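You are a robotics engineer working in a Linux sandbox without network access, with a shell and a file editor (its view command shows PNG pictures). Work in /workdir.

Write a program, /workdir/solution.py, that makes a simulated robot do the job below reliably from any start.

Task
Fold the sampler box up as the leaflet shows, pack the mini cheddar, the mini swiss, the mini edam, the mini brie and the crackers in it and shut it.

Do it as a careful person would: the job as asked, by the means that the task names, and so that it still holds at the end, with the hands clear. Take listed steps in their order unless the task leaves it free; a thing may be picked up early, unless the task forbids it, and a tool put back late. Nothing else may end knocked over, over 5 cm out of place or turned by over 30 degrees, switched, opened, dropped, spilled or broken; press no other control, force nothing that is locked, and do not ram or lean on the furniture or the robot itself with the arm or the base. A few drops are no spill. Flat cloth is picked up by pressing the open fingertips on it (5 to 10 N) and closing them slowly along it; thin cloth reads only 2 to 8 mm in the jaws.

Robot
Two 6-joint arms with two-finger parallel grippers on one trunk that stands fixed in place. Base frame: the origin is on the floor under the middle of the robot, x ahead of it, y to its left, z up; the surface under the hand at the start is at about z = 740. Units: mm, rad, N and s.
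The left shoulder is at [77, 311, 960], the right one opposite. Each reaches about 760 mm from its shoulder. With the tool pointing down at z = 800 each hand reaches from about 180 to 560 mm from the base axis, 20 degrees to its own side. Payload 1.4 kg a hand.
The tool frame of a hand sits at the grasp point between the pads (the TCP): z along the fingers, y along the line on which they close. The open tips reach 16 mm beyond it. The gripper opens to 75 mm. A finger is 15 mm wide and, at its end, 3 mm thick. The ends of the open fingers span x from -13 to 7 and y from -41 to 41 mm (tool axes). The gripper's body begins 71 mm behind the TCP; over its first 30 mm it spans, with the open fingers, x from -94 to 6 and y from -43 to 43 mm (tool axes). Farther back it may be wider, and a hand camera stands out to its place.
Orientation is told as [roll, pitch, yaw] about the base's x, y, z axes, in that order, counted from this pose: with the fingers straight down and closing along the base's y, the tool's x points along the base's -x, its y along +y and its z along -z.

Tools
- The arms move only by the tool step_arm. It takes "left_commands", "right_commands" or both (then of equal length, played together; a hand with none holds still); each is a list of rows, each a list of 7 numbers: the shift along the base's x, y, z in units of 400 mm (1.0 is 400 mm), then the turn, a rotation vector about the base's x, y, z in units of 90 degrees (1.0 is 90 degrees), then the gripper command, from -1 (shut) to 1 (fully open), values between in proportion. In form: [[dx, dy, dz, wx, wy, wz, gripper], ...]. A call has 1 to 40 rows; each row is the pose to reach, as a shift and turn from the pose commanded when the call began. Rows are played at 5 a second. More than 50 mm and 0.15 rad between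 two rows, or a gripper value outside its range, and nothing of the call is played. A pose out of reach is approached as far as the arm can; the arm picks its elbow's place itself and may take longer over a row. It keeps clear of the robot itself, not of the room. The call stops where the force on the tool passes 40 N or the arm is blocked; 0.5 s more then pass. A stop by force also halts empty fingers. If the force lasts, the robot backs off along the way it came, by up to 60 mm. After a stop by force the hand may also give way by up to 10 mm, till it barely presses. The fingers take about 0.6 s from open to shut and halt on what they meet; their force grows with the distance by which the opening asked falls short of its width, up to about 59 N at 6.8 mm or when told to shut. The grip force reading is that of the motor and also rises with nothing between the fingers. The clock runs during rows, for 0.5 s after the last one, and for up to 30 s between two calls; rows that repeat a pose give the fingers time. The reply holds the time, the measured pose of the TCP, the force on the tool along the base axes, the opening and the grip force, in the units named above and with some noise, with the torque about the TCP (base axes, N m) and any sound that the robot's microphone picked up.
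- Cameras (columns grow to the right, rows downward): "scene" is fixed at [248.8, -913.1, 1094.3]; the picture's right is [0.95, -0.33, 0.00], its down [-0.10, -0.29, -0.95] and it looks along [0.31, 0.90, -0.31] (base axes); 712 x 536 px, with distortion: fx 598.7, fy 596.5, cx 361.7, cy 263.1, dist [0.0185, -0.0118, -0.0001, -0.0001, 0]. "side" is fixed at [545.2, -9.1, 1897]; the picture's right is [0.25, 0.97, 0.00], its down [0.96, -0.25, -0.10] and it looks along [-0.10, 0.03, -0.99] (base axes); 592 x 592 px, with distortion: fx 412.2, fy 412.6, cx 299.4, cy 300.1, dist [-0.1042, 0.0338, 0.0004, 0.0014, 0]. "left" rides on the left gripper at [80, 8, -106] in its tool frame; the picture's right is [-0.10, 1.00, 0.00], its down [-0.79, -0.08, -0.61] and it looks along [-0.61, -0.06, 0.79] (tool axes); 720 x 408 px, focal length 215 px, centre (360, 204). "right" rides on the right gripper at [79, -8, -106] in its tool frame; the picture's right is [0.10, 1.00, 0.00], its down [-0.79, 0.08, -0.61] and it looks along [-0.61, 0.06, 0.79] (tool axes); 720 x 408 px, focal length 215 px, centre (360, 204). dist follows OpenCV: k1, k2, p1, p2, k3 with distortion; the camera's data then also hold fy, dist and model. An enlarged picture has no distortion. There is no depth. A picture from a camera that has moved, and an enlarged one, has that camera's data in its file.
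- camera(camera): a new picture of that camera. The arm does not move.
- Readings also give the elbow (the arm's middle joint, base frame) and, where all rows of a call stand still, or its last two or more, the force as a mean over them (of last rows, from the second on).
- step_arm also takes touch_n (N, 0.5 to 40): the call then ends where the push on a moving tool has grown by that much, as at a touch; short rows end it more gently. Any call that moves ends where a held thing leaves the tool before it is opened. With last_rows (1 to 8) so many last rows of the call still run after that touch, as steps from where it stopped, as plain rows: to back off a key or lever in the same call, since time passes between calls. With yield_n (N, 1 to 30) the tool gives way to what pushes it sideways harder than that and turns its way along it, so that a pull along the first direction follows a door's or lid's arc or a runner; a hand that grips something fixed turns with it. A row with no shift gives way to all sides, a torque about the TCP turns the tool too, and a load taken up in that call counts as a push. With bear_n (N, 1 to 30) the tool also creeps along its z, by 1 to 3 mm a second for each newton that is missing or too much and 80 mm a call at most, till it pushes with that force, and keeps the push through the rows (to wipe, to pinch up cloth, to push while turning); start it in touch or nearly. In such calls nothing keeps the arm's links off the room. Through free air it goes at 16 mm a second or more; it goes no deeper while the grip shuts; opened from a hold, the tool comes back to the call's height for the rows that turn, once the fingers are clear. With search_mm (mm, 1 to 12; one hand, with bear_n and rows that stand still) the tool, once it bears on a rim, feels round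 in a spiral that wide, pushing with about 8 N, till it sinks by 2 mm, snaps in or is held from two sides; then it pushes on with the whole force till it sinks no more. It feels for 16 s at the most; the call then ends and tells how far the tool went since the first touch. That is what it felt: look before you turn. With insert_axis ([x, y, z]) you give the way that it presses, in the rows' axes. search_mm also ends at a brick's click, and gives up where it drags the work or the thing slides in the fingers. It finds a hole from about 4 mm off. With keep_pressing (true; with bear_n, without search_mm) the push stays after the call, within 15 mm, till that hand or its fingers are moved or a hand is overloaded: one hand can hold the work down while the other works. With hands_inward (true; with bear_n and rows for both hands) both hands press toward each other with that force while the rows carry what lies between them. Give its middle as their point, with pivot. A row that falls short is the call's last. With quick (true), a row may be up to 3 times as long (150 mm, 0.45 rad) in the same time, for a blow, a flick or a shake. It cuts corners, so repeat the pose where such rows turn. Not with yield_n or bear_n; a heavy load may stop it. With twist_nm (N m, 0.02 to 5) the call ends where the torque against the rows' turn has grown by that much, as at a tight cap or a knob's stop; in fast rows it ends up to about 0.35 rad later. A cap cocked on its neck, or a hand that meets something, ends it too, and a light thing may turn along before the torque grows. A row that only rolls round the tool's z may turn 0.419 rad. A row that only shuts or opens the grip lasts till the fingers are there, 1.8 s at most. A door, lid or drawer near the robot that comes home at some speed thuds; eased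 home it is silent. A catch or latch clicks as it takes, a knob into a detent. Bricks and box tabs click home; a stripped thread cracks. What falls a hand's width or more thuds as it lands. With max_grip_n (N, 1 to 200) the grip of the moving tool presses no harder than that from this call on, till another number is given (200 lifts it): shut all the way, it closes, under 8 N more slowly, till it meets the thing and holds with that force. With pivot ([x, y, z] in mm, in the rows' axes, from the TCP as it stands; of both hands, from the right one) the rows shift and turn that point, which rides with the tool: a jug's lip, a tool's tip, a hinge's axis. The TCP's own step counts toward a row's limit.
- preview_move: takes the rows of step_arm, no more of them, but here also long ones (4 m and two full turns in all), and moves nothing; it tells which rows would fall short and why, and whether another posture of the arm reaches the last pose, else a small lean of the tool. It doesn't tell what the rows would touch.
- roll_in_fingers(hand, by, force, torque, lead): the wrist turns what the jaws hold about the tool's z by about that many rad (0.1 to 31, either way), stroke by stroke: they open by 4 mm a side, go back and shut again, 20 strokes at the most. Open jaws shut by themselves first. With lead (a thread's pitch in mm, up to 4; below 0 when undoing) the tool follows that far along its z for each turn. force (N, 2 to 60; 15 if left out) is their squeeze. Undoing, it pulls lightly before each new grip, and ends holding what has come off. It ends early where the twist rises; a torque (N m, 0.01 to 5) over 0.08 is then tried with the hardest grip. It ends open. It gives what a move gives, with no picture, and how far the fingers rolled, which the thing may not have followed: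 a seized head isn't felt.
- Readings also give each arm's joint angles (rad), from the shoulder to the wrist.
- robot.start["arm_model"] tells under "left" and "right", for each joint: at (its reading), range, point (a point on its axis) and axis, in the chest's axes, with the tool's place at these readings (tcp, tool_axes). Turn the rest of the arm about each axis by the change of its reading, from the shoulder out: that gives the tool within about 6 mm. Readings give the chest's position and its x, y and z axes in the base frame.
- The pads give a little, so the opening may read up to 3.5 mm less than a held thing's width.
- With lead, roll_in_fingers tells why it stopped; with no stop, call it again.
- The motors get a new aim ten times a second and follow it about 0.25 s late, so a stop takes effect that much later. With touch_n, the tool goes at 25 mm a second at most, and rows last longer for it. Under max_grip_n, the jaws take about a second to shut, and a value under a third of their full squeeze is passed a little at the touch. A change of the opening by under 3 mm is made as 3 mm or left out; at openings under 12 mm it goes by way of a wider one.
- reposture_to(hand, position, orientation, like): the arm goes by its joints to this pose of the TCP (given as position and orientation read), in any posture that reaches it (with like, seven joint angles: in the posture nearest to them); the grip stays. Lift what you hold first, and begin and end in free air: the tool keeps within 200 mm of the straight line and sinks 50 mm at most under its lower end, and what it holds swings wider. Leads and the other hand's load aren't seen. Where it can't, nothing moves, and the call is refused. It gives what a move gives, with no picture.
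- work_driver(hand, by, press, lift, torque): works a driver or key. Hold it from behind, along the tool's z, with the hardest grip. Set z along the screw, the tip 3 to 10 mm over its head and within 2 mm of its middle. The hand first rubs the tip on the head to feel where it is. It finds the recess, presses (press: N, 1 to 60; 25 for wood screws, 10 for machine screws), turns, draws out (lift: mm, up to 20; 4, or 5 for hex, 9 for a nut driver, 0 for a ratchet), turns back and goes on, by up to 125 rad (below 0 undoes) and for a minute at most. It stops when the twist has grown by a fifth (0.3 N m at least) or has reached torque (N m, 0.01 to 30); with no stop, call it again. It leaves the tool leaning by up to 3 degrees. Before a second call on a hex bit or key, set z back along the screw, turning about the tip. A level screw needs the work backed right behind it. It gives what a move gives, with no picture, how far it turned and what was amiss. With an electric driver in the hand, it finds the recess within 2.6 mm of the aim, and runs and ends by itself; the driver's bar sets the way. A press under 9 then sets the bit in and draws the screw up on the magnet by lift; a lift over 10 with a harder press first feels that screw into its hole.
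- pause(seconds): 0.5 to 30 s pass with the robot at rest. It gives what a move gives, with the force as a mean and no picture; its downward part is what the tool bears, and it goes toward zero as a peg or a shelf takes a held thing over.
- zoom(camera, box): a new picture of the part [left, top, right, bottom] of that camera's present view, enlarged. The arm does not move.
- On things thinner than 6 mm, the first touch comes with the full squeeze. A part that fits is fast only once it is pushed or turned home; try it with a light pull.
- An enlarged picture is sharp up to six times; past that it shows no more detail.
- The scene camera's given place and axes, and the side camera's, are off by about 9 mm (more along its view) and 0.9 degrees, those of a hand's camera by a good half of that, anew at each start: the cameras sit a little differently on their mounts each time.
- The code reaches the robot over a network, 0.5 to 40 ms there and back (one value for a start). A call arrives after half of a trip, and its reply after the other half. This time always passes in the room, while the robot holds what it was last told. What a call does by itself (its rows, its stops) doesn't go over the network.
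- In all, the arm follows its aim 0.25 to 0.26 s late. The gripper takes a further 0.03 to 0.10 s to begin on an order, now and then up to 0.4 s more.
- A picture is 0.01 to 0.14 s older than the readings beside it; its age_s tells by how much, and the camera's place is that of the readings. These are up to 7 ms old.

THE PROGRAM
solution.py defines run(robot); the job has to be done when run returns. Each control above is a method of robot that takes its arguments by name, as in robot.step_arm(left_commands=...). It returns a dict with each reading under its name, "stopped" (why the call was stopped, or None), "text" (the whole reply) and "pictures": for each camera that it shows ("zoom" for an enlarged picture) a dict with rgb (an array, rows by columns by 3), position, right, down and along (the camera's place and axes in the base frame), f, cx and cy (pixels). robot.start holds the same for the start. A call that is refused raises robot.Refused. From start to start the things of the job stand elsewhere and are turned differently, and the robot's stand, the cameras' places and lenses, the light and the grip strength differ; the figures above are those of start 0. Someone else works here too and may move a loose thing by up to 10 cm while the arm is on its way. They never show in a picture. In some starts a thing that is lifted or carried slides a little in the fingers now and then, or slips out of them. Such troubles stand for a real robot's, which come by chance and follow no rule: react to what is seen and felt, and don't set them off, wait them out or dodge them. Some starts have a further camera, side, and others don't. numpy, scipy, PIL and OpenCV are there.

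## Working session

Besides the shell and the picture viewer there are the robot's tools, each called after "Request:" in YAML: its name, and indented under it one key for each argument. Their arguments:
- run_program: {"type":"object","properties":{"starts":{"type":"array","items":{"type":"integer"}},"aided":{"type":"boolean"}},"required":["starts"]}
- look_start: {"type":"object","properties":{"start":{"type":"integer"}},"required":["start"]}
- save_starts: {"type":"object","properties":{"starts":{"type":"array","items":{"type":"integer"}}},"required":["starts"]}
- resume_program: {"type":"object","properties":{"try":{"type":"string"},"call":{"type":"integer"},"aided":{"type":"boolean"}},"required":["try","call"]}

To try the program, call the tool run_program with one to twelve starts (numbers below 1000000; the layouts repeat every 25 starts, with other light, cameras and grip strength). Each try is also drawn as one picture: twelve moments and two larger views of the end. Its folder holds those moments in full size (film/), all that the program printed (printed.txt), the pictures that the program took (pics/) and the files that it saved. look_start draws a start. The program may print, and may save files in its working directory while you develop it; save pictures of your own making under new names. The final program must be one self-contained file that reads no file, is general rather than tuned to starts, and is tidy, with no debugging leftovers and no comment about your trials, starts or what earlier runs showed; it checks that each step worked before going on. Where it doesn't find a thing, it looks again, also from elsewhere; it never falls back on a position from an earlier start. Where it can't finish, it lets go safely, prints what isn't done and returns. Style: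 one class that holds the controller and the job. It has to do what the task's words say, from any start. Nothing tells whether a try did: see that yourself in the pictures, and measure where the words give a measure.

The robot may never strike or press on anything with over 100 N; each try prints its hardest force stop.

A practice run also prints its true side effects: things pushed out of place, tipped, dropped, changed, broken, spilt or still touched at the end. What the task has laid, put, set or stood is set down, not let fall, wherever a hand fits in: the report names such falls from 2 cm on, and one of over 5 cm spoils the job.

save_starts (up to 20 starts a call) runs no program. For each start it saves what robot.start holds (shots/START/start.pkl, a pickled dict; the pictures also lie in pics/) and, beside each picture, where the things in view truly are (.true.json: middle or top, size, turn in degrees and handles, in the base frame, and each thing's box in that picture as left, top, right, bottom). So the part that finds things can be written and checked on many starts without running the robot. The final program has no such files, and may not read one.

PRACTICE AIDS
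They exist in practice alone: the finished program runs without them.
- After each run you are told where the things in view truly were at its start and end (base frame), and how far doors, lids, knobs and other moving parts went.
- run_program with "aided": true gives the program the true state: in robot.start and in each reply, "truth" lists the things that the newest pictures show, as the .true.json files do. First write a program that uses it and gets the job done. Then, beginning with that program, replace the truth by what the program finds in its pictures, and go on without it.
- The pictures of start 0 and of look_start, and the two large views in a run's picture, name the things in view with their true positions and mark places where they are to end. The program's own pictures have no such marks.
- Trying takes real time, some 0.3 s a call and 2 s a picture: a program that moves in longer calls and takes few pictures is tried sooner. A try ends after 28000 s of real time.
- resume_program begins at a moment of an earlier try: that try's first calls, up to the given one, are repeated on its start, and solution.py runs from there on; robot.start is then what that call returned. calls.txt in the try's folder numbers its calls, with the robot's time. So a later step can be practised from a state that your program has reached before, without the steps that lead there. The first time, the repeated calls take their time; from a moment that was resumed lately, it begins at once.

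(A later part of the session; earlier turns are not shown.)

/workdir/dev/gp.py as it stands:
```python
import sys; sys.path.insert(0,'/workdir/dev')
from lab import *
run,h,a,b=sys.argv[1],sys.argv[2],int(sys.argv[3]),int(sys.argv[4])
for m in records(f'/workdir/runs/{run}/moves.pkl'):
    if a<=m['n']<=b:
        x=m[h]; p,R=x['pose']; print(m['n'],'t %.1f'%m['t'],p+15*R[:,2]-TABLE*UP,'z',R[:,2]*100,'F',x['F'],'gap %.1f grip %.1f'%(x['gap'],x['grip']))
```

```bash
cd /workdir/dev; show(){ awk '/fold the back wall/{f=1} f' ../runs/095_start$1/log.txt | cut -c1-260 | awk '{k=$0; gsub(/[0-9]+/,"",k); c[k]++; if(c[k]<=3) print}' | head -${2:-40}; }; for s in 0 1 2; do echo "== $s"; show $s 50; done
```

```text
== 0
@1761 t=1434 fold the back wall 3.6 r2.0 alo=0,fli=-1,ske=0,lea=45,pit=0 | l1.4 spo=[__0_-50],hea=0,pit=30
   -> back=33
@1823 t=1481 make way to pack 4.8 l4.4 alo=0,fli=1,pit=0
   ->
@1854 t=1503 pack the crackers 2.2 r0.7 pla=[_599_-396____2],gri=[-1_38] | r0.7 pla=[359_-30___3],gri=[-1_38]
   SETBACK 1863 crackers has moved pack/carry/arrive/confirm/confirm
   -> [1869 STOP row 19 (right): blocked]
@1869 t=1523 pack the crackers 2.1 r0.7 pla=[_599_-396____2],gri=[-1_38] | r0.7 pla=[359_-30___3],gri=[-1_38]
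   SETBACK 1882 crackers has moved pack/carry/arrive/confirm/confirm
   -> flap=52 [1888 STOP row 19 (right): blocked]
@1888 t=1538 pack the crackers 2.2 r0.7 pla=[_599_-396____2],gri=[-1_38] | r0.7 pla=[360_-30___3],gri=[-1_38]
   SETBACK 1899 crackers has moved pack/carry/arrive/confirm/confirm
   -> [1905 STOP row 19 (right): blocked]
   -> TRUE (399,21,181) [1922 STOP row 19 (right): blocked]
@1922 t=1571 move the crackers 3.5 r1.7 pla=[_599_-396____2],gri=[__1_-30] | r1.4 pla=[_492_-384___-2],gri=[__1_-30]
   SETBACK 1933 crackers has moved pack/relocate/carry/arrive/confirm/confirm
   -> TRUE (399,21,181) [1939 STOP row 18 (right): blocked]
@1939 t=1587 move the crackers 3.5 r1.7 pla=[_599_-396____2],gri=[__1_-30] | r1.4 pla=[_492_-384___-2],gri=[__1_-30]
   SETBACK 1950 crackers has moved pack/relocate/carry/arrive/confirm/confirm
   -> TRUE w-=92 [1956 STOP row 18 (right): blocked]
   -> TRUE w-=92 [1973 STOP row 19 (right): blocked]
   -> TRUE w-=92 [1992 STOP row 19 (right): blocked]
   -> [2026 STOP row 19 (right): blocked]
   SETBACK 2074 row 22 (right): blocked pack/carry/arrive/travel/play [2074 STOP row 22 (right): blocked]
   ->
@2101 t=1743 move the crackers 3.5 r1.7 pla=[_599_-396____2],gri=[__1_-30] | r1.4 pla=[_492_-384___-2],gri=[__1_-30]
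   SETBACK 2112 crackers has moved pack/relocate/carry/arrive/confirm/confirm
   SETBACK 2164 row 23 (right): blocked pack/carry/arrive/travel/play [2164 STOP row 23 (right): blocked]
   -> TRUE w-=92
   -> flap=57 TRUE (399,21,181) [2293 STOP row 18 (right): blocked]
   -> be-=84 TRUE w-=92 [2399 STOP row 19 (right): blocked]
   -> be-=89 [2416 STOP row 19 (right): blocked]
   -> TRUE w-=92
   -> be-=84 [2520 STOP row 19 (right): blocked]
   -> be-=89 [2539 STOP row 18 (right): blocked]
   -> TRUE w-=92
   -> TRUE (399,21,181) [2692 STOP row 18 (right): blocked]
   -> TRUE (399,21,181)
   ->
@3142 t=2751 pack the crackers 2.2 r0.9 pla=[_598_-395___-1],gri=[_1_38] | r0.7 pla=[360_-31___6],gri=[_1_38]
@3159 t=2772 pack the crackers 2.1 r0.9 pla=[_598_-395___-5],gri=[-1_38] | r0.7 pla=[359_-31___3],gri=[-1_38]
@3178 t=2787 move the crackers 3.5 r1.8 pla=[_598_-395___-5],gri=[__1_-30] | r1.4 pla=[_492_-384___-2],gri=[__1_-30]
@3195 t=2807 pack the crackers 2.2 r0.9 pla=[_598_-395___-8],gri=[_1_38] | r0.7 pla=[360_-31___6],gri=[_1_38]
@3214 t=2822 pack the crackers 2.2 r0.9 pla=[_598_-395__-11],gri=[-1_38] | r0.7 pla=[360_-31___3],gri=[-1_38]
@3231 t=2839 pack the crackers 1.9 r0.9 pla=[_598_-395__-11],gri=[-1_38] | r0.6 pla=[358_-31___3],gri=[-1_38]
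@3248 t=2856 pack the crackers 2.0 r0.9 pla=[_598_-395__-11],gri=[-1_38] | r0.6 pla=[359_-30___3],gri=[-1_38]
   -> flap=52 TRUE w-=92 [3318 STOP row 19 (right): blocked]
@3335 t=2942 move the crackers 3.5 r1.8 pla=[_598_-395__-11],gri=[__1_-30] | r1.4 pla=[_492_-384___-2],gri=[__1_-30]
   -> flap=57 TRUE (399,21,181)
@3352 t=2957 move the crackers 3.5 r1.8 pla=[_598_-395__-11],gri=[__1_-30] | r1.4 pla=[_492_-384___-2],gri=[__1_-30]
== 1
@1836 t=1472 fold the back wall 3.6 r2.1 alo=0,fli=-1,ske=0,lea=55,pit=0 | l1.3 spo=[__0_-70],hea=0,pit=15
   -> back=32
@1904 t=1522 make way to pack 4.8 l4.3 alo=0,fli=1,pit=0
   ->
@1945 t=1549 pack the crackers 4.5 r2.3 pla=[_531_-451____1],gri=[-1__0] | r2.0 pla=[359_-27___3],gri=[-1__0]
   ->
@1986 t=1585 pack the edam 4.1 l4.7 pla=[550_454__-2],gri=[-1_15] | l1.6 pla=[359__67___3],gri=[-1_15]
   -> [fix l [-3 -4  0]] [settle 3]
@2035 t=1623 pack the swiss 4.3 r4.0 pla=[_394_-453___-2],gri=[_1_15] | r2.0 pla=[441_-29___6],gri=[_1_15]
   ->
@2080 t=1662 fetch the brie 3.9 l4.8 goa=[538_348__-2],til=25,spi=0
   -> [fix l [-4 -2  0]]
     goods: brie off 8
@2107 t=1686 move the brie 4.7 l3.0 pla=[540_340__-2],gri=[-1__0] | l2.9 pla=[559_335___2],gri=[-1__0]
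   -> [fix l [-4 -2 -0]]
@2154 t=1724 pack the brie 4.0 l2.8 pla=[555_339___2],gri=[_1_15] | l1.4 pla=[442__68___6],gri=[_1_15]
   -> [fix l [-1 -4  0]]
@2201 t=1761 pack the cheddar 4.5 l4.9 pla=[448_426__-1],gri=[1_0] | l2.0 pla=[411__18___6],gri=[1_0]
   -> back=27
@2246 t=1796 make way to shut the lid 4.8 l3.8 alo=0,fli=1,pit=0
     goods: edam off 15 swiss off 8 brie off 15
@2281 t=1822 shut the lid 3.5 r1.3 alo=-62,fli=-1,ske=0,lea=45,pit=0 | l2.4 til=48,spi=315,ske=0 | l2.6 alo=50,fli=1,sla=36,pit=15 | r3.9 til=48,spi=225,ske=0
   -> back=91 lid=89 w+=82 be-=82 w-=65 TRUE flap=86 TRUE w+=94 TRUE (407,21,170)
end t=1910 calls=2405 cpu=185 mb=306
== 2
@1879 t=1474 fold the back wall 3.6 r2.0 alo=0,fli=-1,ske=0,lea=45,pit=0 | l1.3 spo=[__0_-70],hea=0,pit=15
   -> back=31 w-=98 [settle 4]
@1953 t=1525 make way to pack 4.8 l4.4 alo=0,fli=1,pit=0
   ->
@1986 t=1549 pack the crackers 4.1 r5.0 pla=[_393_-458___-5],gri=[1_0] | r1.3 pla=[358__66___6],gri=[1_0]
   -> back=26 w-=94
@2025 t=1585 pack the edam 3.9 l5.3 pla=[478_565__-2],gri=[-1_15] | l1.3 pla=[359_-30___3],gri=[-1_15]
   SETBACK 2052 row 19 (left): held thing left tool pack/carry/set_down/travel/play [fix l [ 1 -4  0]] [2052 STOP row 19 (left): held thing left tool]
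   -> TRUE (398,20,180)
     goods: edam off 351
@2058 t=1612 pack the edam 4.2 l5.3 pla=[450_215__-1],gri=[_1_15] | l1.8 pla=[442_-30___6],gri=[_1_15]
   ->
@2101 t=1645 pack the swiss 3.8 r4.6 pla=[_532_-453____1],gri=[_1_28] | r1.5 pla=[441__65___6],gri=[_1_28]
   -> [fix r [-4 -1 -0]]
@2148 t=1683 move the brie 3.2 l2.0 pla=[705_446__-2],gri=[-1_47] | l2.0 pla=[551_395___2],gri=[-1_47]
   SETBACK 2159 brie has moved pack/relocate/carry/arrive/confirm/confirm
   ->
@2165 t=1698 move the brie 3.2 l2.0 pla=[705_446__-2],gri=[-1_47] | l2.0 pla=[551_395___2],gri=[-1_47]
   SETBACK 2176 brie has moved pack/relocate/carry/arrive/confirm/confirm
@2182 t=1712 move the brie 3.2 l2.0 pla=[705_446__-2],gri=[-1_47] | l2.0 pla=[551_395___2],gri=[-1_47]
   SETBACK 2201 row 4 (left): held thing left tool pack/relocate/carry/follow/follow/play [fix l [ 5 -4  0]] [2201 STOP row 4 (left): held thing left tool]
     goods: brie off 11
@2252 t=1770 pack the brie 4.1 l1.1 pla=[553_397___2],gri=[-1__0] | l1.9 pla=[359_-30___3],gri=[-1__0]
   -> [settle 10]
@2293 t=1804 pack the cheddar 4.3 l3.0 pla=[_351__463_-100],gri=[1_0] | l1.6 pla=[411__18___6],gri=[1_0]
     goods: WRONG brie [ 1.8 -7.4  6.2]
@2334 t=1838 shut the lid 3.2 r1.7 alo=62,fli=-1,ske=-20,lea=45,pit=0 | l3.1 til=48,spi=315,ske=0 | l1.2 alo=-50,fli=1,sla=36,pit=0 | r2.1 til=38,spi=270,ske=0
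   -> (398,35,183) off [-1.5 15.3  2.8] back=46 lid=44 flap=77 w-=106 TRUE w-=96
     goods: crackers off 14 edam off 14 swiss off 18 brie off 9 cheddar off 13 WRONG brie [ 3.1 -8.2  7. ]
@2470 t=1934 shut the lid 2.3 r2.7 alo=62,fli=-1,ske=0,lea=55,pit=20 | l2.0 til=58,spi=225,ske=-25 | l1.6 alo=-50,fli=1,sla=45,pit=0 | r4.9 til=48,spi=225,ske=0
   SETBACK 2512 row 4 (right): blocked  shut/follow/follow/play [settle 3] [2512 STOP row 4 (right): blocked ]
   -> (419,39,190) off [20.5  3.5  7.5] lid=49 w-=100
     goods: crackers off 16 edam off 50 swiss off 16 brie off 20 cheddar off 36 WRONG cheddar [ 6.7 -4.4 -9.5] WRONG swiss [ -1.6 -10.7   0.5] WRONG brie [ -11.8  -20.4 -106.5] WRONG crackers [  1.8 -11.5  -1.5]
@2520 t=1979 make way to shut the lid 4.8 l2.7 alo=0,fli=1,pit=0
   -> flap=72 be-=90 w-=92
     goods: crackers off 50 edam off 66 swiss off 64 brie off 33 cheddar off 56 WRONG swiss [ -2.  -13.2   0.7] WRONG edam [14.1 -3.4  0.1] WRONG crackers [  1.1 -14.2  -2.3]
@2565 t=2007 shut the lid 1.6 r4.3 alo=-62,fli=-1,ske=0,lea=45,pit=20 | l2.0 til=58,spi=315,ske=25 | l1.3 alo=25,fli=1,sla=36,pit=30 | r3.5 til=28,spi=180,ske=-25
   -> (531,-213,147) off [ 110.4 -194.6  -33.9] back=93 lid=85 flap=98 w+=81 be-=96 w-=34 TRUE w+=89 TRUE flap=64 TRUE back=87
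end t=2103 calls=2715 cpu=204 mb=380
```

```bash
cd /workdir/dev; show(){ awk '/fold the back wall/{f=1} f' ../runs/095_start$1/log.txt | cut -c1-200 | awk '{k=$0; gsub(/[0-9.-]+/,"",k); gsub(/[_ ]/,"",k); c[k]++; if(c[k]<=2) print}' | grep -v '^   ->$' | head -${2:-40}; }; for s in 4 6 7 8; do echo "== $s"; show $s 36; done
```

```text
== 4
@2464 t=1993 fold the back wall 3.6 r2.1 alo=0,fli=-1,ske=0,lea=45,pit=0 | l1.4 spo=[__0_-50],hea=0,pit=30
   -> back=33
     goods: 7 views
@2543 t=2050 make way to pack 4.8 l4.2 alo=0,fli=1,pit=0
     goods: 13 views
@2583 t=2093 pack the crackers 4.6 r5.1 pla=[_359_-573__-18],gri=[-1__0] | r2.3 pla=[361_-28___3],gri=[-1__0]
   -> [2627 heard: crack]
     goods: swiss off 9 WRONG swiss [ -2.6   5.9 159.2]
@2649 t=2130 pack the edam 4.3 l2.3 pla=[534_459___2],gri=[_1_15] | l2.1 pla=[443_-28___6],gri=[_1_15]
   -> [fix l [ 0 -4  0]]
     goods: swiss off 8
@2698 t=2170 pack the swiss 4.3 r4.7 pla=[_383_-435____3],gri=[-1__0] | r1.6 pla=[360__68___3],gri=[-1__0]
@2747 t=2208 move the brie 4.7 l4.4 pla=[380_418__-3],gri=[-1__0] | l4.9 pla=[412_414___2],gri=[-1__0]
@2786 t=2238 pack the brie 4.0 l3.8 pla=[411_414___2],gri=[_1_15] | l1.4 pla=[442__68___6],gri=[_1_15]
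   -> [fix l [ 0 -5  0]]
@2829 t=2274 pack the cheddar 4.3 l3.0 pla=[294_484__-7],gri=[-1__0] | l1.7 pla=[412__20___3],gri=[-1__0]
   SETBACK 2858 row 11 (left): held thing left tool pack/carry/set_down/travel/play [2858 STOP row 11 (left): held thing left tool]
     goods: cheddar off 164 WRONG cheddar [ 3.9 -1.  16.2] mini cheddar tilt 90
@2868 t=2305 pack the cheddar 4.3 l5.8 pla=[427_388___2],gri=[-1__0] | l1.7 pla=[412__20___3],gri=[-1__0]
   SETBACK 2881 cheddar has moved pack/carry/arrive/confirm/confirm
     goods: WRONG cheddar [ 2.9 -1.  14.2] mini cheddar tilt 90
   SETBACK 2898 cheddar has moved pack/carry/arrive/confirm/confirm
     goods: WRONG cheddar [ 2.9 -1.  14.2] mini cheddar tilt 90
END Stuck('too many setbacks')
end t=3543 calls=4621 cpu=585 mb=339
== 6
@1590 t=1253 fold the back wall 3.6 r2.1 alo=0,fli=-1,ske=0,lea=45,pit=0 | l1.2 spo=[__0_-70],hea=0,pit=15
   -> back=31
@1654 t=1300 make way to pack 4.8 l4.3 alo=0,fli=1,pit=0
@1693 t=1325 fetch the crackers 3.6 r4.1 goa=[_568_-390____1],til=25,spi=180
@1716 t=1346 pack the crackers 4.1 r2.1 pla=[_570_-390____1],gri=[_1_15] | r1.7 pla=[359_-29___6],gri=[_1_15]
@1763 t=1383 fetch the edam 4.3 l2.5 goa=[541_344__-1],til=12,spi=180
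   -> [settle 6]
@1790 t=1405 pack the edam 4.3 l3.5 pla=[539_346__-1],gri=[_1_15] | l2.1 pla=[441_-28___6],gri=[_1_15]
   -> [settle 5]
@1835 t=1440 pack the swiss 3.8 r4.6 pla=[_527_-465___-1],gri=[_1_28] | r1.5 pla=[441__67___6],gri=[_1_28]
@1886 t=1484 move the brie 3.8 l1.7 pla=[578_524___2],gri=[_-1_-30] | l1.9 pla=[513_511___2],gri=[_-1_-30]
   SETBACK 1897 brie has moved pack/relocate/carry/arrive/confirm/confirm
@1903 t=1498 move the brie 3.8 l1.7 pla=[578_524___2],gri=[_-1_-30] | l1.9 pla=[513_511___2],gri=[_-1_-30]
@1950 t=1531 pack the brie 4.2 l2.7 pla=[514_512___2],gri=[-1__0] | l1.4 pla=[359__67___3],gri=[-1__0]
@1997 t=1567 pack the cheddar 4.3 l4.0 pla=[359_460___2],gri=[-1__0] | l1.6 pla=[413__19___3],gri=[-1__0]
     goods: WRONG cheddar [  0.1  -7.5 -14. ]
@2040 t=1602 shut the lid 3.3 r1.5 alo=62,fli=-1,ske=0,lea=55,pit=20 | l3.6 til=38,spi=315,ske=0 | l1.1 alo=-50,fli=1,sla=36,pit=0 | r2.4 til=38,spi=270,ske=0
   -> (402,34,183) off [ 2.  13.5  2.4] back=47 lid=46 flap=72
     goods: crackers off 10 edam off 14 swiss off 15 brie off 10 cheddar off 11 WRONG cheddar [  9.4 -18.7  -6.6]
@2172 t=1695 shut the lid 2.5 r4.9 alo=-62,fli=-1,ske=-20,lea=55,pit=0 | l4.2 til=58,spi=0,ske=0 | l1.1 alo=50,fli=1,sla=45,pit=15 | r4.9 til=48,spi=225,ske=0
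   SETBACK 2250 row 4 (right): blocked  shut/brace/approach/approach/follow/follow/play [2250 STOP row 4 (right): blocked ] [settle 38]
   -> (444,-169,220) off [  42.5 -203.5   37.7] back=52 lid=51 flap=36 s-=90 be-=98 w-=80 TRUE w-=94 TRUE (442,-172,224)
     goods: crackers off 214 edam off 148 swiss off 190 brie off 239 cheddar off 158 WRONG swiss [ 18.8 -17.3  -1.9] WRONG brie [ 30.1 -13.9 -18.9]
@2266 t=1760 make way to shut the lid 4.3 l1.5 alo=0,fli=1,pit=0
   -> (390,18,172) off [-15.   -2.5   1.7] be-=88 w-=92 [fix l [3 2 1]] [settle 7]
     goods: crackers off 241 edam off 165 swiss off 165 brie off 263 cheddar off 193 WRONG cheddar [-8.2 -2.6  1.9] WRONG swiss [ -8.3 -25.3   1.3]
   SETBACK 2375 row 16 (right): 44 N  shut/travel/play [2375 STOP row 16 (right): 44 N ]
   -> (405,57,188) off [15.  39.8 16.3] lid=56 be+=92 w+=77 TRUE w+=84
     goods: crackers off 45 edam off 47 swiss off 51 brie off 30 cheddar off 41 WRONG cheddar [-8.2 -2.9 15.1] WRONG swiss [-11.1 -16.9  19.6]
   -> (409,76,182) off [ 3.5 18.2 -6.4] back=86 lid=79 flap=0 be+=78 w+=95 be-=79 TRUE flap=-7
     goods: crackers off 24 edam off 14 swiss off 17 brie off 26 cheddar off 19 WRONG cheddar [ -7.2 -18.8  15.7] WRONG swiss [-10.9 -28.9  13.2] WRONG edam [-11.8 -23.4  -5.3] WRONG brie [14.1  1.2 -
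   -> (412,83,185) off [3.5 7.  3.4] lid=88 flap=8 w+=80 w-=72 TRUE w+=88 TRUE w-=90
end t=2047 calls=2657 cpu=193 mb=380
== 7
@1728 t=1328 fold the back wall 3.6 r2.0 alo=-62,fli=-1,ske=0,lea=55,pit=20 | l3.0 spo=[__0_-50],hea=0,pit=15
   -> back=31 [settle 4]
@1802 t=1379 make way to pack 4.8 l4.3 alo=0,fli=1,pit=0
@1837 t=1402 pack the crackers 4.3 r1.6 pla=[_318_-425__-56],gri=[1_0] | r2.6 pla=[361_-29___6],gri=[1_0]
   -> [fix r [-1  4  0]] [1856 heard: crack]
@1880 t=1438 pack the edam 4.3 l5.3 pla=[422_425__-1],gri=[_1_15] | l2.0 pla=[442_-29___6],gri=[_1_15]
   SETBACK 1891 edam has moved pack/carry/arrive/confirm/confirm
     goods: edam off 101
@1897 t=1449 pack the edam 4.3 l4.7 pla=[523_425__-1],gri=[_1_15] | l2.0 pla=[442_-29___6],gri=[_1_15]
@1946 t=1487 pack the swiss 3.8 r4.6 pla=[_485_-455____0],gri=[_1_28] | r1.5 pla=[441__67___6],gri=[_1_28]
     goods: 6 views swiss off 403 cheddar off 484 WRONG cheddar [-137.  -463.4  -82.9] WRONG swiss [182.6 359.4  96.1]
@1995 t=1527 fetch the swiss 4.0 l3.2 goa=[532_409___2],til=25,spi=90
   SETBACK 2008 swiss has moved pack/relocate/fetch/arrive/confirm/confirm
     goods: swiss off 11 WRONG cheddar [-137.  -463.4  -82.9] WRONG swiss [172.6 364.4 -87.9]
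@2014 t=1541 fetch the swiss 4.3 l2.5 goa=[523_413__-2],til=12,spi=180
   SETBACK 2025 swiss has moved pack/relocate/fetch/arrive/confirm/confirm
     goods: WRONG cheddar [-137.  -463.4  -82.9] WRONG swiss [172.6 364.4 -83.9]
     goods: WRONG cheddar [-137.  -464.5  -83. ] WRONG swiss [172.6 364.4 -83.9]
     goods: swiss off 7 WRONG cheddar [ -45.  -437.1  -82. ] WRONG swiss [ 81.2 337.  -89.9]
@2086 t=1607 pack the swiss 4.3 l3.4 pla=[519_407__-2],gri=[-1__0] | l1.6 pla=[359__67___3],gri=[-1__0]
     goods: cheddar off 164 WRONG swiss [ -76.7   -3.1 -179.5]
@2133 t=1643 move the brie 3.9 l3.9 pla=[661_260___0],gri=[_1_38] | l2.5 pla=[499_277__-2],gri=[_1_38]
   -> [fix l [0 4 0]]
     goods: WRONG swiss [ -78.7   -4.1 -179.5]
@2180 t=1679 pack the brie 4.0 l4.0 pla=[498_282__-2],gri=[_1_15] | l1.4 pla=[441__66___6],gri=[_1_15]
   SETBACK 2209 row 16 (left): held thing left tool pack/carry/set_down/travel/play [fix l [-0  4  0]] [2209 heard: thud] [2209 STOP row 16 (left): held thing left tool]
     goods: brie off 121 WRONG swiss [ -78.6   -3.5 -178.6]
@2219 t=1709 fetch the brie 4.5 l4.5 goa=[417_182___0],til=12,spi=90
     goods: WRONG swiss [ -78.6   -3.5 -178.6]
@2244 t=1727 pack the brie 4.0 l1.9 pla=[412_184___0],gri=[_1_15] | l1.4 pla=[441__67___6],gri=[_1_15]
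   SETBACK 2273 row 8 (left): held thing left tool pack/carry/set_down/travel/play [2273 STOP row 8 (left): held thing left tool]
     goods: 18 views brie lost swiss off 231 WRONG swiss [146.6  47.4 -28.9] mini brie tilt 90
@2279 t=1787 find all the goods -inf 
   SETBACK 2315 no way to find all goods 
     goods: 18 views brie lost WRONG swiss [147.6  48.4 -24.9] mini brie tilt 90
@2315 t=1819 find all the goods -inf 
== 8
@1849 t=1433 fold the back wall 3.6 r2.1 alo=0,fli=-1,ske=0,lea=45,pit=0 | l1.4 spo=[__0_-70],hea=0,pit=15
   -> back=33
@1921 t=1483 make way to pack 4.8 l4.4 alo=0,fli=1,pit=0
@1956 t=1506 pack the crackers 4.1 r4.5 pla=[_377_-436____3],gri=[-1__0] | r1.3 pla=[357__66___3],gri=[-1__0]
@1999 t=1543 pack the edam 4.4 l3.0 pla=[547_393__-1],gri=[_1_15] | l2.2 pla=[439_-30___6],gri=[_1_15]
   -> [settle 3]
@2048 t=1581 pack the swiss 3.8 r4.6 pla=[_481_-432____1],gri=[_1_28] | r1.5 pla=[439__67___6],gri=[_1_28]
   SETBACK 2077 row 14 (right): held thing left tool pack/carry/set_down/travel/play [2077 heard: thud] [2077 STOP row 14 (right): held thing left tool]
     goods: swiss off 384 mini swiss tilt 180
@2079 t=1608 fetch the swiss 1.5 r3.2 goa=[_661_-356____2],til=45,spi=180
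   -> [fix r [ 4 -3  0]]
     goods: swiss off 225 mini swiss tilt 180
@2108 t=1635 fetch the swiss 1.5 r3.5 goa=[_659_-361____2],til=45,spi=180
   SETBACK 2119 swiss has moved pack/relocate/fetch/arrive/confirm/confirm
     goods: mini swiss tilt 180
   SETBACK 2136 swiss has moved pack/relocate/fetch/arrive/confirm/confirm
     goods: mini swiss tilt 180
   -> TRUE (398,22,180)
   -> (400,17,180) off [ 1.5 -4.   0. ] TRUE (398,22,180)
   -> TRUE (398,22,180)
END Stuck('too many setbacks')
end t=3426 calls=3995 cpu=492 mb=306
```

```bash
cd /workdir/dev; show(){ awk '/fold the back wall/{f=1} f' ../runs/095_start$1/log.txt | cut -c1-200 | awk '{k=$0; gsub(/[0-9.-]+/,"",k); gsub(/[_ ]/,"",k); c[k]++; if(c[k]<=2) print}' | grep -v '^   ->$' | head -${2:-40}; }; for s in 10 11 12; do echo "== $s"; show $s 26; done
```

```text
== 10
@1834 t=1409 fold the back wall 3.6 r2.1 alo=-30,fli=-1,ske=0,lea=45,pit=0 | l1.2 spo=[__0_-70],hea=0,pit=15
   -> back=32
@1906 t=1458 make way to pack 4.8 l4.3 alo=0,fli=1,pit=0
@1941 t=1482 pack the crackers 4.7 r2.5 pla=[_537_-453___-5],gri=[-1__0] | r2.5 pla=[359_-30___3],gri=[-1__0]
   SETBACK 1950 crackers has moved pack/carry/arrive/confirm/confirm
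     goods: crackers off 83
@1956 t=1496 pack the crackers 4.7 r4.2 pla=[_459_-424____1],gri=[-1__0] | r2.5 pla=[359_-30___3],gri=[-1__0]
@2001 t=1534 pack the edam 4.3 l5.2 pla=[389_448__-1],gri=[_1_15] | l2.0 pla=[441_-29___6],gri=[_1_15]
@2050 t=1570 pack the swiss 4.3 r3.6 pla=[_308_-464___-2],gri=[-1__0] | r1.6 pla=[358__66___3],gri=[-1__0]
@2095 t=1608 pack the brie 4.0 l5.2 pla=[507_434__-1],gri=[_1_15] | l1.4 pla=[440__67___6],gri=[_1_15]
   SETBACK 2124 row 2 (left): held thing left tool pack/carry/set_down/travel/play [2124 STOP row 2 (left): held thing left tool]
     goods: brie off 35 mini brie tilt 180
@2134 t=1635 pack the brie 4.0 l4.9 pla=[534_457___0],gri=[_1_15] | l1.4 pla=[440__67___6],gri=[_1_15]
     goods: mini brie tilt 180
@2181 t=1669 move the cheddar 4.0 l2.2 pla=[263_437_-31],gri=[__1_-30] | l2.4 pla=[314_459__-1],gri=[__1_-30]
   SETBACK 2192 cheddar has moved pack/relocate/carry/arrive/confirm/confirm
     goods: mini brie tilt 180
@2198 t=1682 move the cheddar 4.0 l2.2 pla=[263_437_-31],gri=[__1_-30] | l2.4 pla=[314_459__-1],gri=[__1_-30]
   SETBACK 2209 cheddar has moved pack/relocate/carry/arrive/confirm/confirm
END Stuck('too many setbacks')
end t=3077 calls=4051 cpu=523 mb=301
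== 11
@2028 t=1520 fold the back wall 3.6 r2.0 alo=-62,fli=-1,ske=0,lea=55,pit=20 | l3.0 spo=[__0_-50],hea=0,pit=15
   -> back=31
@2102 t=1571 make way to pack 4.8 l4.4 alo=0,fli=1,pit=0
@2133 t=1592 fetch the crackers 3.2 r4.4 goa=[_574_-358___-4],til=45,spi=90
   -> [settle 6]
     goods: crackers off 131
@2158 t=1614 fetch the crackers 3.1 r4.3 goa=[_575_-358____2],til=45,spi=90
     goods: crackers off 131
   -> [settle 3]
END Stuck('fetch the crackers')
end t=1701 calls=2262 cpu=155 mb=353
== 12
@2036 t=1643 fold the back wall 3.6 r2.0 alo=-30,fli=-1,ske=0,lea=45,pit=0 | l1.3 spo=[__0_-70],hea=0,pit=15
   -> back=32 be+=92
@2110 t=1695 make way to pack 4.8 l4.2 alo=0,fli=1,pit=0
   -> be+=87
@2145 t=1718 pack the crackers 4.5 r4.8 pla=[_476_-437___-5],gri=[-1__0] | r2.0 pla=[361_-28___3],gri=[-1__0]
@2190 t=1757 pack the edam 4.3 l3.1 pla=[333_518___1],gri=[_1_15] | l2.1 pla=[443_-28___6],gri=[_1_15]
@2231 t=1793 pack the swiss 4.3 r3.5 pla=[_311_-461___-2],gri=[-1__0] | r1.6 pla=[360__67___3],gri=[-1__0]
   SETBACK 2258 row 8 (right): held thing left tool pack/carry/set_down/travel/play [2258 STOP row 8 (right): held thing left tool]
     goods: 18 views swiss lost mini swiss tilt 180
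@2264 t=1848 find all the goods -inf 
   SETBACK 2300 no way to find all goods 
     goods: 18 views swiss lost mini swiss tilt 180
@2300 t=1879 find all the goods -inf 
   SETBACK 2334 no way to find all goods 
END Stuck('find all the goods')
end t=1910 calls=2368 cpu=235 mb=421
```

```bash
cd /workdir/dev; ls ../runs/095_start4 | grep -v state; for a in "2 left 2040 2052" "4 left 2846 2858" "7 left 2197 2209" "7 left 2261 2273" "8 right 2065 2077" "10 left 2112 2124" "12 right 2246 2258"; do set -- $a; echo "== $a"; python gp.py 095_start$1 $2 $3 $4; done
```

```text
calls.txt
film
film.png
log.txt
moves.pkl
obs.pkl
pics
printed.txt
sb1526.jpg
sb1601.jpg
sb1806.jpg
sb2858.jpg
sb305.jpg
solution.py
== 2 left 2040 2052
2040 t 1593.3 [477.2 560.7  36.7] z [ 14.2  23.6 -96.2] F [-3.3 -1.8  0.2] gap 63.1 grip 0.2
2042 t 1594.3 [474.6 557.8  32.4] z [ 13.1  22.4 -96.6] F [0.6 1.  1.6] gap 63.1 grip 0.0
2044 t 1595.3 [473.5 557.5  32.5] z [ 12.7  22.2 -96.7] F [-1.  -0.4  1. ] gap 63.1 grip 0.2
2046 t 1596.6 [475.9 557.7   1.7] z [ 13.1  22.5 -96.6] F [ 1.3 -0.7  0.9] gap 63.1 grip 0.0
2048 t 1600.6 [473.3 561.2   4.6] z [ 13.   22.9 -96.5] F [ 1.1 -0.1  0. ] gap 39.6 grip 9.3
2050 t 1602.0 [478.4 557.3  65.8] z [ 13.8  22.4 -96.5] F [ 0.  -0.5 -1.3] gap 39.6 grip 9.2
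2052 t 1606.4 [458.7  62.  138.4] z [ 34.9   3.4 -93.7] F [ 0.9 -0.4  1.5] gap 26.2 grip 0.0
== 4 left 2846 2858
2846 t 2284.9 [295.2 482.4  32.1] z [  -0.1    0.1 -100. ] F [ 0.9  0.5 -1.6] gap 63.6 grip 0.0
2848 t 2285.8 [295.  481.5  31.6] z [  -0.2   -0.5 -100. ] F [ 1.8  0.7 -1.3] gap 63.6 grip 0.0
2850 t 2286.8 [295.3 483.2  33.2] z [  -0.2    0.6 -100. ] F [ 1.1  2.1 -0.6] gap 63.6 grip 0.0
2852 t 2288.1 [296.1 482.9   4.8] z [   0.9   -0.  -100. ] F [ 0.3 -0.8  1.3] gap 63.6 grip 0.0
2854 t 2292.1 [298.3 483.3   5.8] z [   0.8    1.2 -100. ] F [-1.  -1.6  2.9] gap 40.1 grip 7.4
2856 t 2293.2 [293.7 481.3  69.3] z [   0.7    0.5 -100. ] F [-0.6 -0.3 -1.9] gap 39.9 grip 7.2
2858 t 2296.5 [465.3 280.8 101.9] z [  5.3  -3.2 -99.8] F [-2.1  0.  -0.3] gap 20.5 grip 0.2
== 7 left 2197 2209
2197 t 1688.4 [499.2 273.8  34.5] z [ -0.9 -25.9 -96.6] F [-2.2 -0.2  0.6] gap 64.8 grip 0.1
2199 t 1689.5 [497.2 273.8  33. ] z [ -1.5 -25.9 -96.6] F [ 0.1 -0.7  1. ] gap 64.8 grip 0.1
2201 t 1690.4 [499.8 275.1  33. ] z [ -0.9 -26.  -96.6] F [-3.2  0.8  0.3] gap 64.8 grip 0.1
2203 t 1691.8 [499.2 271.6   1.9] z [ -1.2 -26.  -96.6] F [0.3 0.1 0.5] gap 64.8 grip 0.0
2205 t 1695.8 [498.8 274.6   3.6] z [ -0.7 -25.8 -96.6] F [ 2.6 -0.6 -0.5] gap 46.7 grip 5.0
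2207 t 1697.1 [496.  275.6  64.8] z [ -2.  -26.1 -96.5] F [ 0.3 -1.4 -1.8] gap 46.7 grip 4.7
2209 t 1701.0 [473.5  97.5 125. ] z [ 27.7  -5.2 -95.9] F [-0.3 -0.2  1.5] gap 32.8 grip 0.2
== 7 left 2261 2273
2261 t 1736.0 [417.9 181.9  31.8] z [ 25.3  -3.6 -96.7] F [-0.3 -0.4  0. ] gap 64.3 grip 0.0
2263 t 1737.0 [418.9 183.5  31.9] z [ 25.4  -3.5 -96.6] F [ 0.2 -0.3  0.8] gap 64.3 grip 0.0
2265 t 1737.9 [419.2 184.5  31.8] z [ 25.4  -3.4 -96.7] F [ 1.2 -0.4  0. ] gap 64.3 grip 0.1
2267 t 1739.3 [418.4 183.7   2.2] z [ 26.   -3.7 -96.5] F [0.3 0.5 0.9] gap 64.3 grip 0.1
2269 t 1743.3 [418.6 184.    4.6] z [ 25.2  -3.4 -96.7] F [-2.7  1.1  0.5] gap 44.4 grip 5.8
2271 t 1744.6 [415.4 185.2  65.4] z [ 24.6  -3.1 -96.9] F [ 0.7 -0.2 -1.6] gap 44.4 grip 5.4
2273 t 1747.5 [524.7 183.5 195.3] z [ 54.2   1.9 -84. ] F [-0.4  0.3  0.1] gap 23.1 grip 0.0
== 8 right 2065 2077
2065 t 1589.9 [ 489.7 -425.7   32.1] z [ 36.4  30.  -88.2] F [ 2.1 -2.1 -1. ] gap 62.7 grip 0.2
2067 t 1590.8 [ 488.6 -425.    31.3] z [ 35.7  30.3 -88.4] F [ 0.2  0.3 -2.2] gap 62.7 grip 0.0
2069 t 1591.8 [ 488.4 -428.    32.4] z [ 36.1  30.  -88.3] F [ 0.8 -0.7 -1.1] gap 62.7 grip 0.0
2071 t 1593.1 [ 489.1 -424.3    3.4] z [ 36.4  30.1 -88.1] F [ 0.  -0.8  1.5] gap 62.7 grip 0.2
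2073 t 1597.1 [ 490.5 -427.2    7.2] z [ 36.5  30.  -88.1] F [-1.6  1.5  1.1] gap 42.6 grip 5.8
2075 t 1598.2 [ 491.2 -424.1   69.8] z [ 36.8  29.6 -88.2] F [ 0.5 -0.1 -2.5] gap 42.6 grip 6.1
2077 t 1602.4 [644.3 -96.5 252.8] z [ 77.3  16.5 -61.2] F [-0.8 -0.6  0.3] gap 22.4 grip 0.0
== 10 left 2112 2124
2112 t 1617.4 [510.8 428.5  31.3] z [ 17.7 -18.1 -96.7] F [-2.3 -1.   0.5] gap 64.8 grip 0.1
2114 t 1618.3 [511.2 428.1  33. ] z [ 17.5 -18.6 -96.7] F [-2.8 -1.4  0.5] gap 64.8 grip 0.1
2116 t 1619.3 [512.  427.8  33.6] z [ 17.8 -18.4 -96.7] F [2.1 0.7 0.5] gap 64.8 grip 0.0
2118 t 1620.6 [512.5 430.1   0.3] z [ 18.7 -18.2 -96.5] F [ 0.7 -0.4  0.9] gap 64.8 grip 0.1
2120 t 1624.6 [511.5 427.2   4.4] z [ 17.9 -18.4 -96.7] F [-2.  -0.6  0.2] gap 46.4 grip 3.0
2122 t 1625.9 [509.1 427.1  57.4] z [ 16.9 -18.6 -96.8] F [ 0.9  0.  -1.9] gap 46.2 grip 2.8
2124 t 1627.4 [507.7 411.2  53.1] z [ 16.  -17.3 -97.2] F [ 1.8  0.9 -0.1] gap 23.8 grip 0.1
== 12 right 2246 2258
2246 t 1800.8 [ 306.2 -470.3   32.8] z [   0.2   -0.1 -100. ] F [ 1.3 -1.2 -0.9] gap 62.9 grip 0.0
2248 t 1801.8 [ 305.6 -469.1   31.9] z [  -0.2    0.2 -100. ] F [ 1.8 -1.8 -1.5] gap 62.9 grip 0.0
2250 t 1802.8 [ 306.6 -469.4   32.4] z [   0.2    0.  -100. ] F [ 0.1 -1.3 -0.8] gap 62.9 grip 0.1
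2252 t 1804.2 [ 306.7 -470.7    3.3] z [   0.3   -0.  -100. ] F [-0.2  0.3  0.7] gap 62.9 grip 0.1
2254 t 1808.1 [ 307.1 -470.7    5.4] z [   0.6   -0.3 -100. ] F [0.8 0.1 3.9] gap 40.5 grip 6.7
2256 t 1809.5 [ 307.2 -467.7   69.4] z [   0.1    0.  -100. ] F [-0.3  0.2 -1.5] gap 40.5 grip 6.1
2258 t 1812.7 [ 469.8 -400.3  157.9] z [ 28.  -18.1 -94.3] F [-0.2  0.6 -0.3] gap 8.8 grip 0.0
```

```bash
cd /workdir/dev; grep -c "left tool pack" ../runs/093_*/log.txt ../runs/090_*/log.txt; cat ck.py; sed -n 2600,2630p ../runs/095_start4/calls.txt | cut -c1-200; grep -n "ITEMS = " -A 12 ../src/geometry.py
```

```text
../runs/093_start0/log.txt:0
../runs/093_start1/log.txt:0
../runs/093_start11/log.txt:0
../runs/093_start16/log.txt:0
../runs/093_start17/log.txt:0
../runs/093_start2/log.txt:0
../runs/093_start22/log.txt:0
../runs/093_start3/log.txt:0
../runs/093_start5/log.txt:0
../runs/093_start9/log.txt:2
../runs/090_start0/log.txt:0
../runs/090_start1/log.txt:0
../runs/090_start11/log.txt:0
../runs/090_start16/log.txt:0
../runs/090_start17/log.txt:0
../runs/090_start24/log.txt:0
../runs/090_start5/log.txt:0
from lab import *
for d in sorted(glob.glob(f'/workdir/runs/{sys.argv[1]}_*')):
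    L=[(int(m[1]),m[2]) for m in re.finditer(r'^@(\d+) t=\d+ (.*)$',open(d+'/log.txt').read(),re.M)]; M=records(d+'/moves.pkl')
    for (a,l),(b,_) in zip(L,L[1:]+[(9999,0)]):
        if sys.argv[2] in l and 'inf' not in l:
            h={'l':'left','r':'right'}[l.split()[4][0]]; X=[m[h] for m in M if a<m['n']<=b]; G=[x for x in X if x['grip']>1.5]
            print(d[-7:],a,l.split()[0],re.findall(r'gri=\S+',l)[:1],'gap',[round(x['gap'],1) for x in G[:1]+G[-1:]],'grip',[round(x['grip'],1) for x in G[:3]],'max',max([x['grip'] for x in G],default=0),'Fz',max(x['F'][2] for x in X),'tip z',np.round([(x['pose'][0]+15*x['pose'][1][:,2])[2]-TABLE for x in G[:1]+G[-1:]]))
2600 2080.0 s camera
2601 2080.1 s camera
2602 2081.6 s preview_move
2603 2084.7 s step_arm
2604 2084.7 s camera
2605 2084.8 s camera
2606 2084.8 s camera
2607 2086.8 s preview_move
2608 2089.9 s step_arm
2609 2089.9 s preview_move
2610 2093.0 s step_arm
2611 2093.1 s preview_move
2612 2098.0 s step_arm
2613 2098.0 s camera
2614 2098.1 s preview_move
2615 2099.3 s step_arm
2616 2099.3 s preview_move
2617 2100.2 s step_arm
2618 2100.2 s preview_move
2619 2101.2 s step_arm
2620 2101.2 s preview_move
2621 2102.1 s step_arm
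2622 2102.1 s preview_move
2623 2103.1 s step_arm
2624 2103.1 s preview_move
2625 2104.4 s step_arm
2626 2104.4 s preview_move
2627 2108.9 s step_arm
2628 2108.9 s preview_move
2629 2110.2 s step_arm
2630 2110.3 s preview_move
161:ITEMS = {"crackers": cuboid(75, 42), "edam": wedge(46), "swiss": wedge(46), "brie": wedge(48), "cheddar": cuboid(66, 40)}
162-
163-
164-def frame_at(place):
165-    place = np.asarray(place, float)
166-    return turn(UP * place[..., 2:3]), place * LEVEL + TABLE * UP
167-
168-
169-def seen_from(frame, place):
170-    return (place - frame) @ turn(UP * frame[2])
171-
172-
173-def placed_on(frame, spot):
```

```bash
cd /workdir/dev; python ck.py 093 crackers | cut -c1-170; python ck.py 095 crackers | grep -v 'gap \[\]' | cut -c1-170; grep -o '\[[0-9]* heard: crack[^]]*\]' ../runs/09[0-5]_*/log.txt; python gp.py 095_start4 right 2623 2640; python gp.py 095_start7 right 1852 1866; sed -n 145,161p ../src/geometry.py
```

```text
_start1 198 move ['gri=[1_0]'] gap [41.6, 40.9] grip [3.7, 6.1, 6.3] max 6.7 Fz 1.5 tip z [6. 4.]
start16 2092 fetch [] gap [] grip [] max 0 Fz 1.6 tip z []
start16 2117 fetch [] gap [] grip [] max 0 Fz 1.7 tip z []
start16 2138 pack ['gri=[1_0]'] gap [41.6, 40.2] grip [3.0, 6.5, 6.3] max 6.8 Fz 1.8 tip z [2. 2.]
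start17 2060 pack ['gri=[_1_28]'] gap [41.5, 37.9] grip [3.2, 5.6, 5.9] max 6.6 Fz 10.9 tip z [ 5. 16.]
_start2 173 move ['gri=[1_0]'] gap [41.3, 37.4] grip [2.8, 6.9, 6.3] max 6.9 Fz 1.6 tip z [6. 4.]
start22 1790 pack ['gri=[1_0]'] gap [38.6, 38.6] grip [6.8, 7.0, 6.8] max 7.2 Fz 3.6 tip z [73.  9.]
_start3 2033 pack ['gri=[-1_28]'] gap [41.5, 40.0] grip [3.4, 9.3, 9.9] max 9.9 Fz 3.3 tip z [6. 6.]
_start5 1897 move ['gri=[-1_47]'] gap [40.6, 40.6] grip [7.2, 7.5, 7.3] max 7.6 Fz 4.2 tip z [76.  5.]
_start5 1943 pack ['gri=[_1_15]'] gap [42.2, 41.6] grip [7.4, 5.6, 5.9] max 7.4 Fz 1.5 tip z [6. 7.]
_start9 1684 pack ['gri=[-1_28]'] gap [41.4, 40.8] grip [3.3, 6.1, 6.1] max 6.5 Fz 7.3 tip z [ 5. 11.]
_start1 412 move ['gri=[-1__0]'] gap [41.6, 41.6] grip [3.2, 3.8, 3.2] max 3.8 Fz 3.5 tip z [7. 4.]
_start1 1945 pack ['gri=[-1__0]'] gap [40.9, 40.9] grip [6.4, 6.8, 6.8] max 6.8 Fz 1.3 tip z [4. 6.]
start10 647 move ['gri=[1_0]'] gap [36.2, 36.2] grip [7.0, 7.5, 7.1] max 7.5 Fz 1.2 tip z [6. 6.]
start10 1956 pack ['gri=[-1__0]'] gap [35.8, 35.8] grip [6.0, 6.1, 6.0] max 6.2 Fz 3.2 tip z [3. 4.]
start11 2133 fetch [] gap [0.0, 0.0] grip [45.7, 45.5, 45.0] max 45.8 Fz 1.1 tip z [ 50. 276.]
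start11 2158 fetch [] gap [0.0, 0.0] grip [45.2, 45.0, 45.2] max 45.9 Fz 0.8 tip z [ 61. 275.]
start11 2183 fetch [] gap [0.0, 0.0] grip [45.1, 45.8, 45.2] max 45.9 Fz 1.2 tip z [ 61. 277.]
start11 2206 fetch [] gap [0.0, 0.0] grip [44.9, 44.7, 45.4] max 45.7 Fz 1.1 tip z [ 63. 275.]
start11 2231 fetch [] gap [0.0, 0.0] grip [44.9, 45.2, 45.3] max 45.7 Fz 1.3 tip z [ 63. 271.]
../runs/093_start17/log.txt:[2085 heard: crack]
../runs/093_start2/log.txt:[197 heard: crack]
../runs/095_start10/log.txt:[670 heard: crack]
../runs/095_start4/log.txt:[2627 heard: crack]
../runs/095_start7/log.txt:[1856 heard: crack]
2623 t 2103.1 [ 359.3 -571.2   33.1] z [  -0.6   -0.5 -100. ] F [-1.   1.4  0.5] gap 65.9 grip 0.1
2625 t 2104.4 [ 358.5 -570.7    2.6] z [  -0.2    0.5 -100. ] F [-1.   0.   0.8] gap 65.9 grip 0.0
2627 t 2108.9 [ 362.4 -572.9    6.7] z [   0.9   -0.8 -100. ] F [ 1.8 -1.6  0.4] gap 35.7 grip 6.7
2629 t 2110.2 [ 363.8 -572.3   70.3] z [   0.7   -1.1 -100. ] F [ 0.1  0.1 -2.1] gap 35.7 grip 6.8
2631 t 2116.8 [315.9   5.6  88.2] z [  -1.7   -1.6 -100. ] F [ 0.  -0.2  0.6] gap 35.7 grip 6.6
2633 t 2117.8 [357.8 -29.1  60.6] z [  -1.2   -0.7 -100. ] F [-0.8 -0.5  0.9] gap 35.7 grip 7.4
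2635 t 2118.9 [362.1 -29.8  35.3] z [   0.8    0.6 -100. ] F [0.6 1.2 1. ] gap 35.7 grip 7.0
2637 t 2119.9 [358.9 -27.9  37.3] z [   0.7    0.2 -100. ] F [-1.7 -2.4  0.1] gap 35.7 grip 6.6
2639 t 2120.8 [361.4 -25.8  36.7] z [   0.4    0.6 -100. ] F [-1.7 -2.1  0. ] gap 35.7 grip 7.1
1852 t 1410.6 [ 317.1 -426.6   33. ] z [   0.3   -0.4 -100. ] F [ 0.3 -0.2  0.9] gap 64.8 grip 0.0
1854 t 1411.9 [ 315.4 -425.4    2.1] z [   0.1   -0.3 -100. ] F [0.  0.5 0.7] gap 64.8 grip 0.1
1856 t 1415.9 [ 318.6 -424.7    5.1] z [   0.6    0.5 -100. ] F [-1.5  1.5  0.4] gap 36.4 grip 5.5
1858 t 1417.2 [ 316.2 -424.    66.6] z [  -0.4   -0.2 -100. ] F [-0.4 -0.3 -1.6] gap 36.4 grip 5.5
1860 t 1423.3 [334.   10.   91.8] z [  -1.   -0. -100.] F [-2.4 -2.2 -0.4] gap 36.4 grip 5.5
1862 t 1424.3 [364.3 -34.6  61.5] z [  -0.5   -0.7 -100. ] F [ 0.   0.2 -0.1] gap 36.4 grip 6.3
1864 t 1425.4 [362.7 -29.9  33.8] z [   0.9    0.3 -100. ] F [0.6 0.  0.3] gap 36.4 grip 5.3
1866 t 1426.4 [355.6 -26.1  35.9] z [  -0.3    0.5 -100. ] F [-0.3  0.6  0.6] gap 36.4 grip 5.8

def cuboid(length, width):
    return SimpleNamespace(outline=np.array(symmetric([(length / 2, -width / 2), (length / 2, width / 2)])),
                           grip=0.0, width=width, turns=(0, 180))


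def wedge(width):
    half = [(-37, -6.5), (29, -width / 2), (37, -13.5)]
    return SimpleNamespace(outline=np.array(half + mirrored(half, 1, -1)), grip=8.0, width=0.85 * width, turns=(0,))


PANELS = blank_panels()
CREASES = list(PANELS)[1:]
SIDES, WINGS = ("side+", "side-"), ("wing+", "wing-")
EARS = ("front ear+", "front ear-", "back ear+", "back ear-")
ROLLED = ("front", "top", "inner")
ITEMS = {"crackers": cuboid(75, 42), "edam": wedge(46), "swiss": wedge(46), "brie": wedge(48), "cheddar": cuboid(66, 40)}Traceback (most recent call last):
  File "/workdir/dev/ck.py", line 7, in <module>
    print(d[-7:],a,l.split()[0],re.findall(r'gri=\S+',l)[:1],'gap',[round(x['gap'],1) for x in G[:1]+G[-1:]],'grip',[round(x['grip'],1) for x in G[:3]],'max',max([x['grip'] for x in G],default=0),'Fz',max(x['F'][2] for x in X),'tip z',np.round([(x['pose'][0]+15*x['pose'][1][:,2])[2]-TABLE for x in G[:1]+G[-1:]]))
                                                                                                                                                                                                         ~~~^^^^^^^^^^^^^^^^^^^^^^
ValueError: max() iterable argument is empty
```

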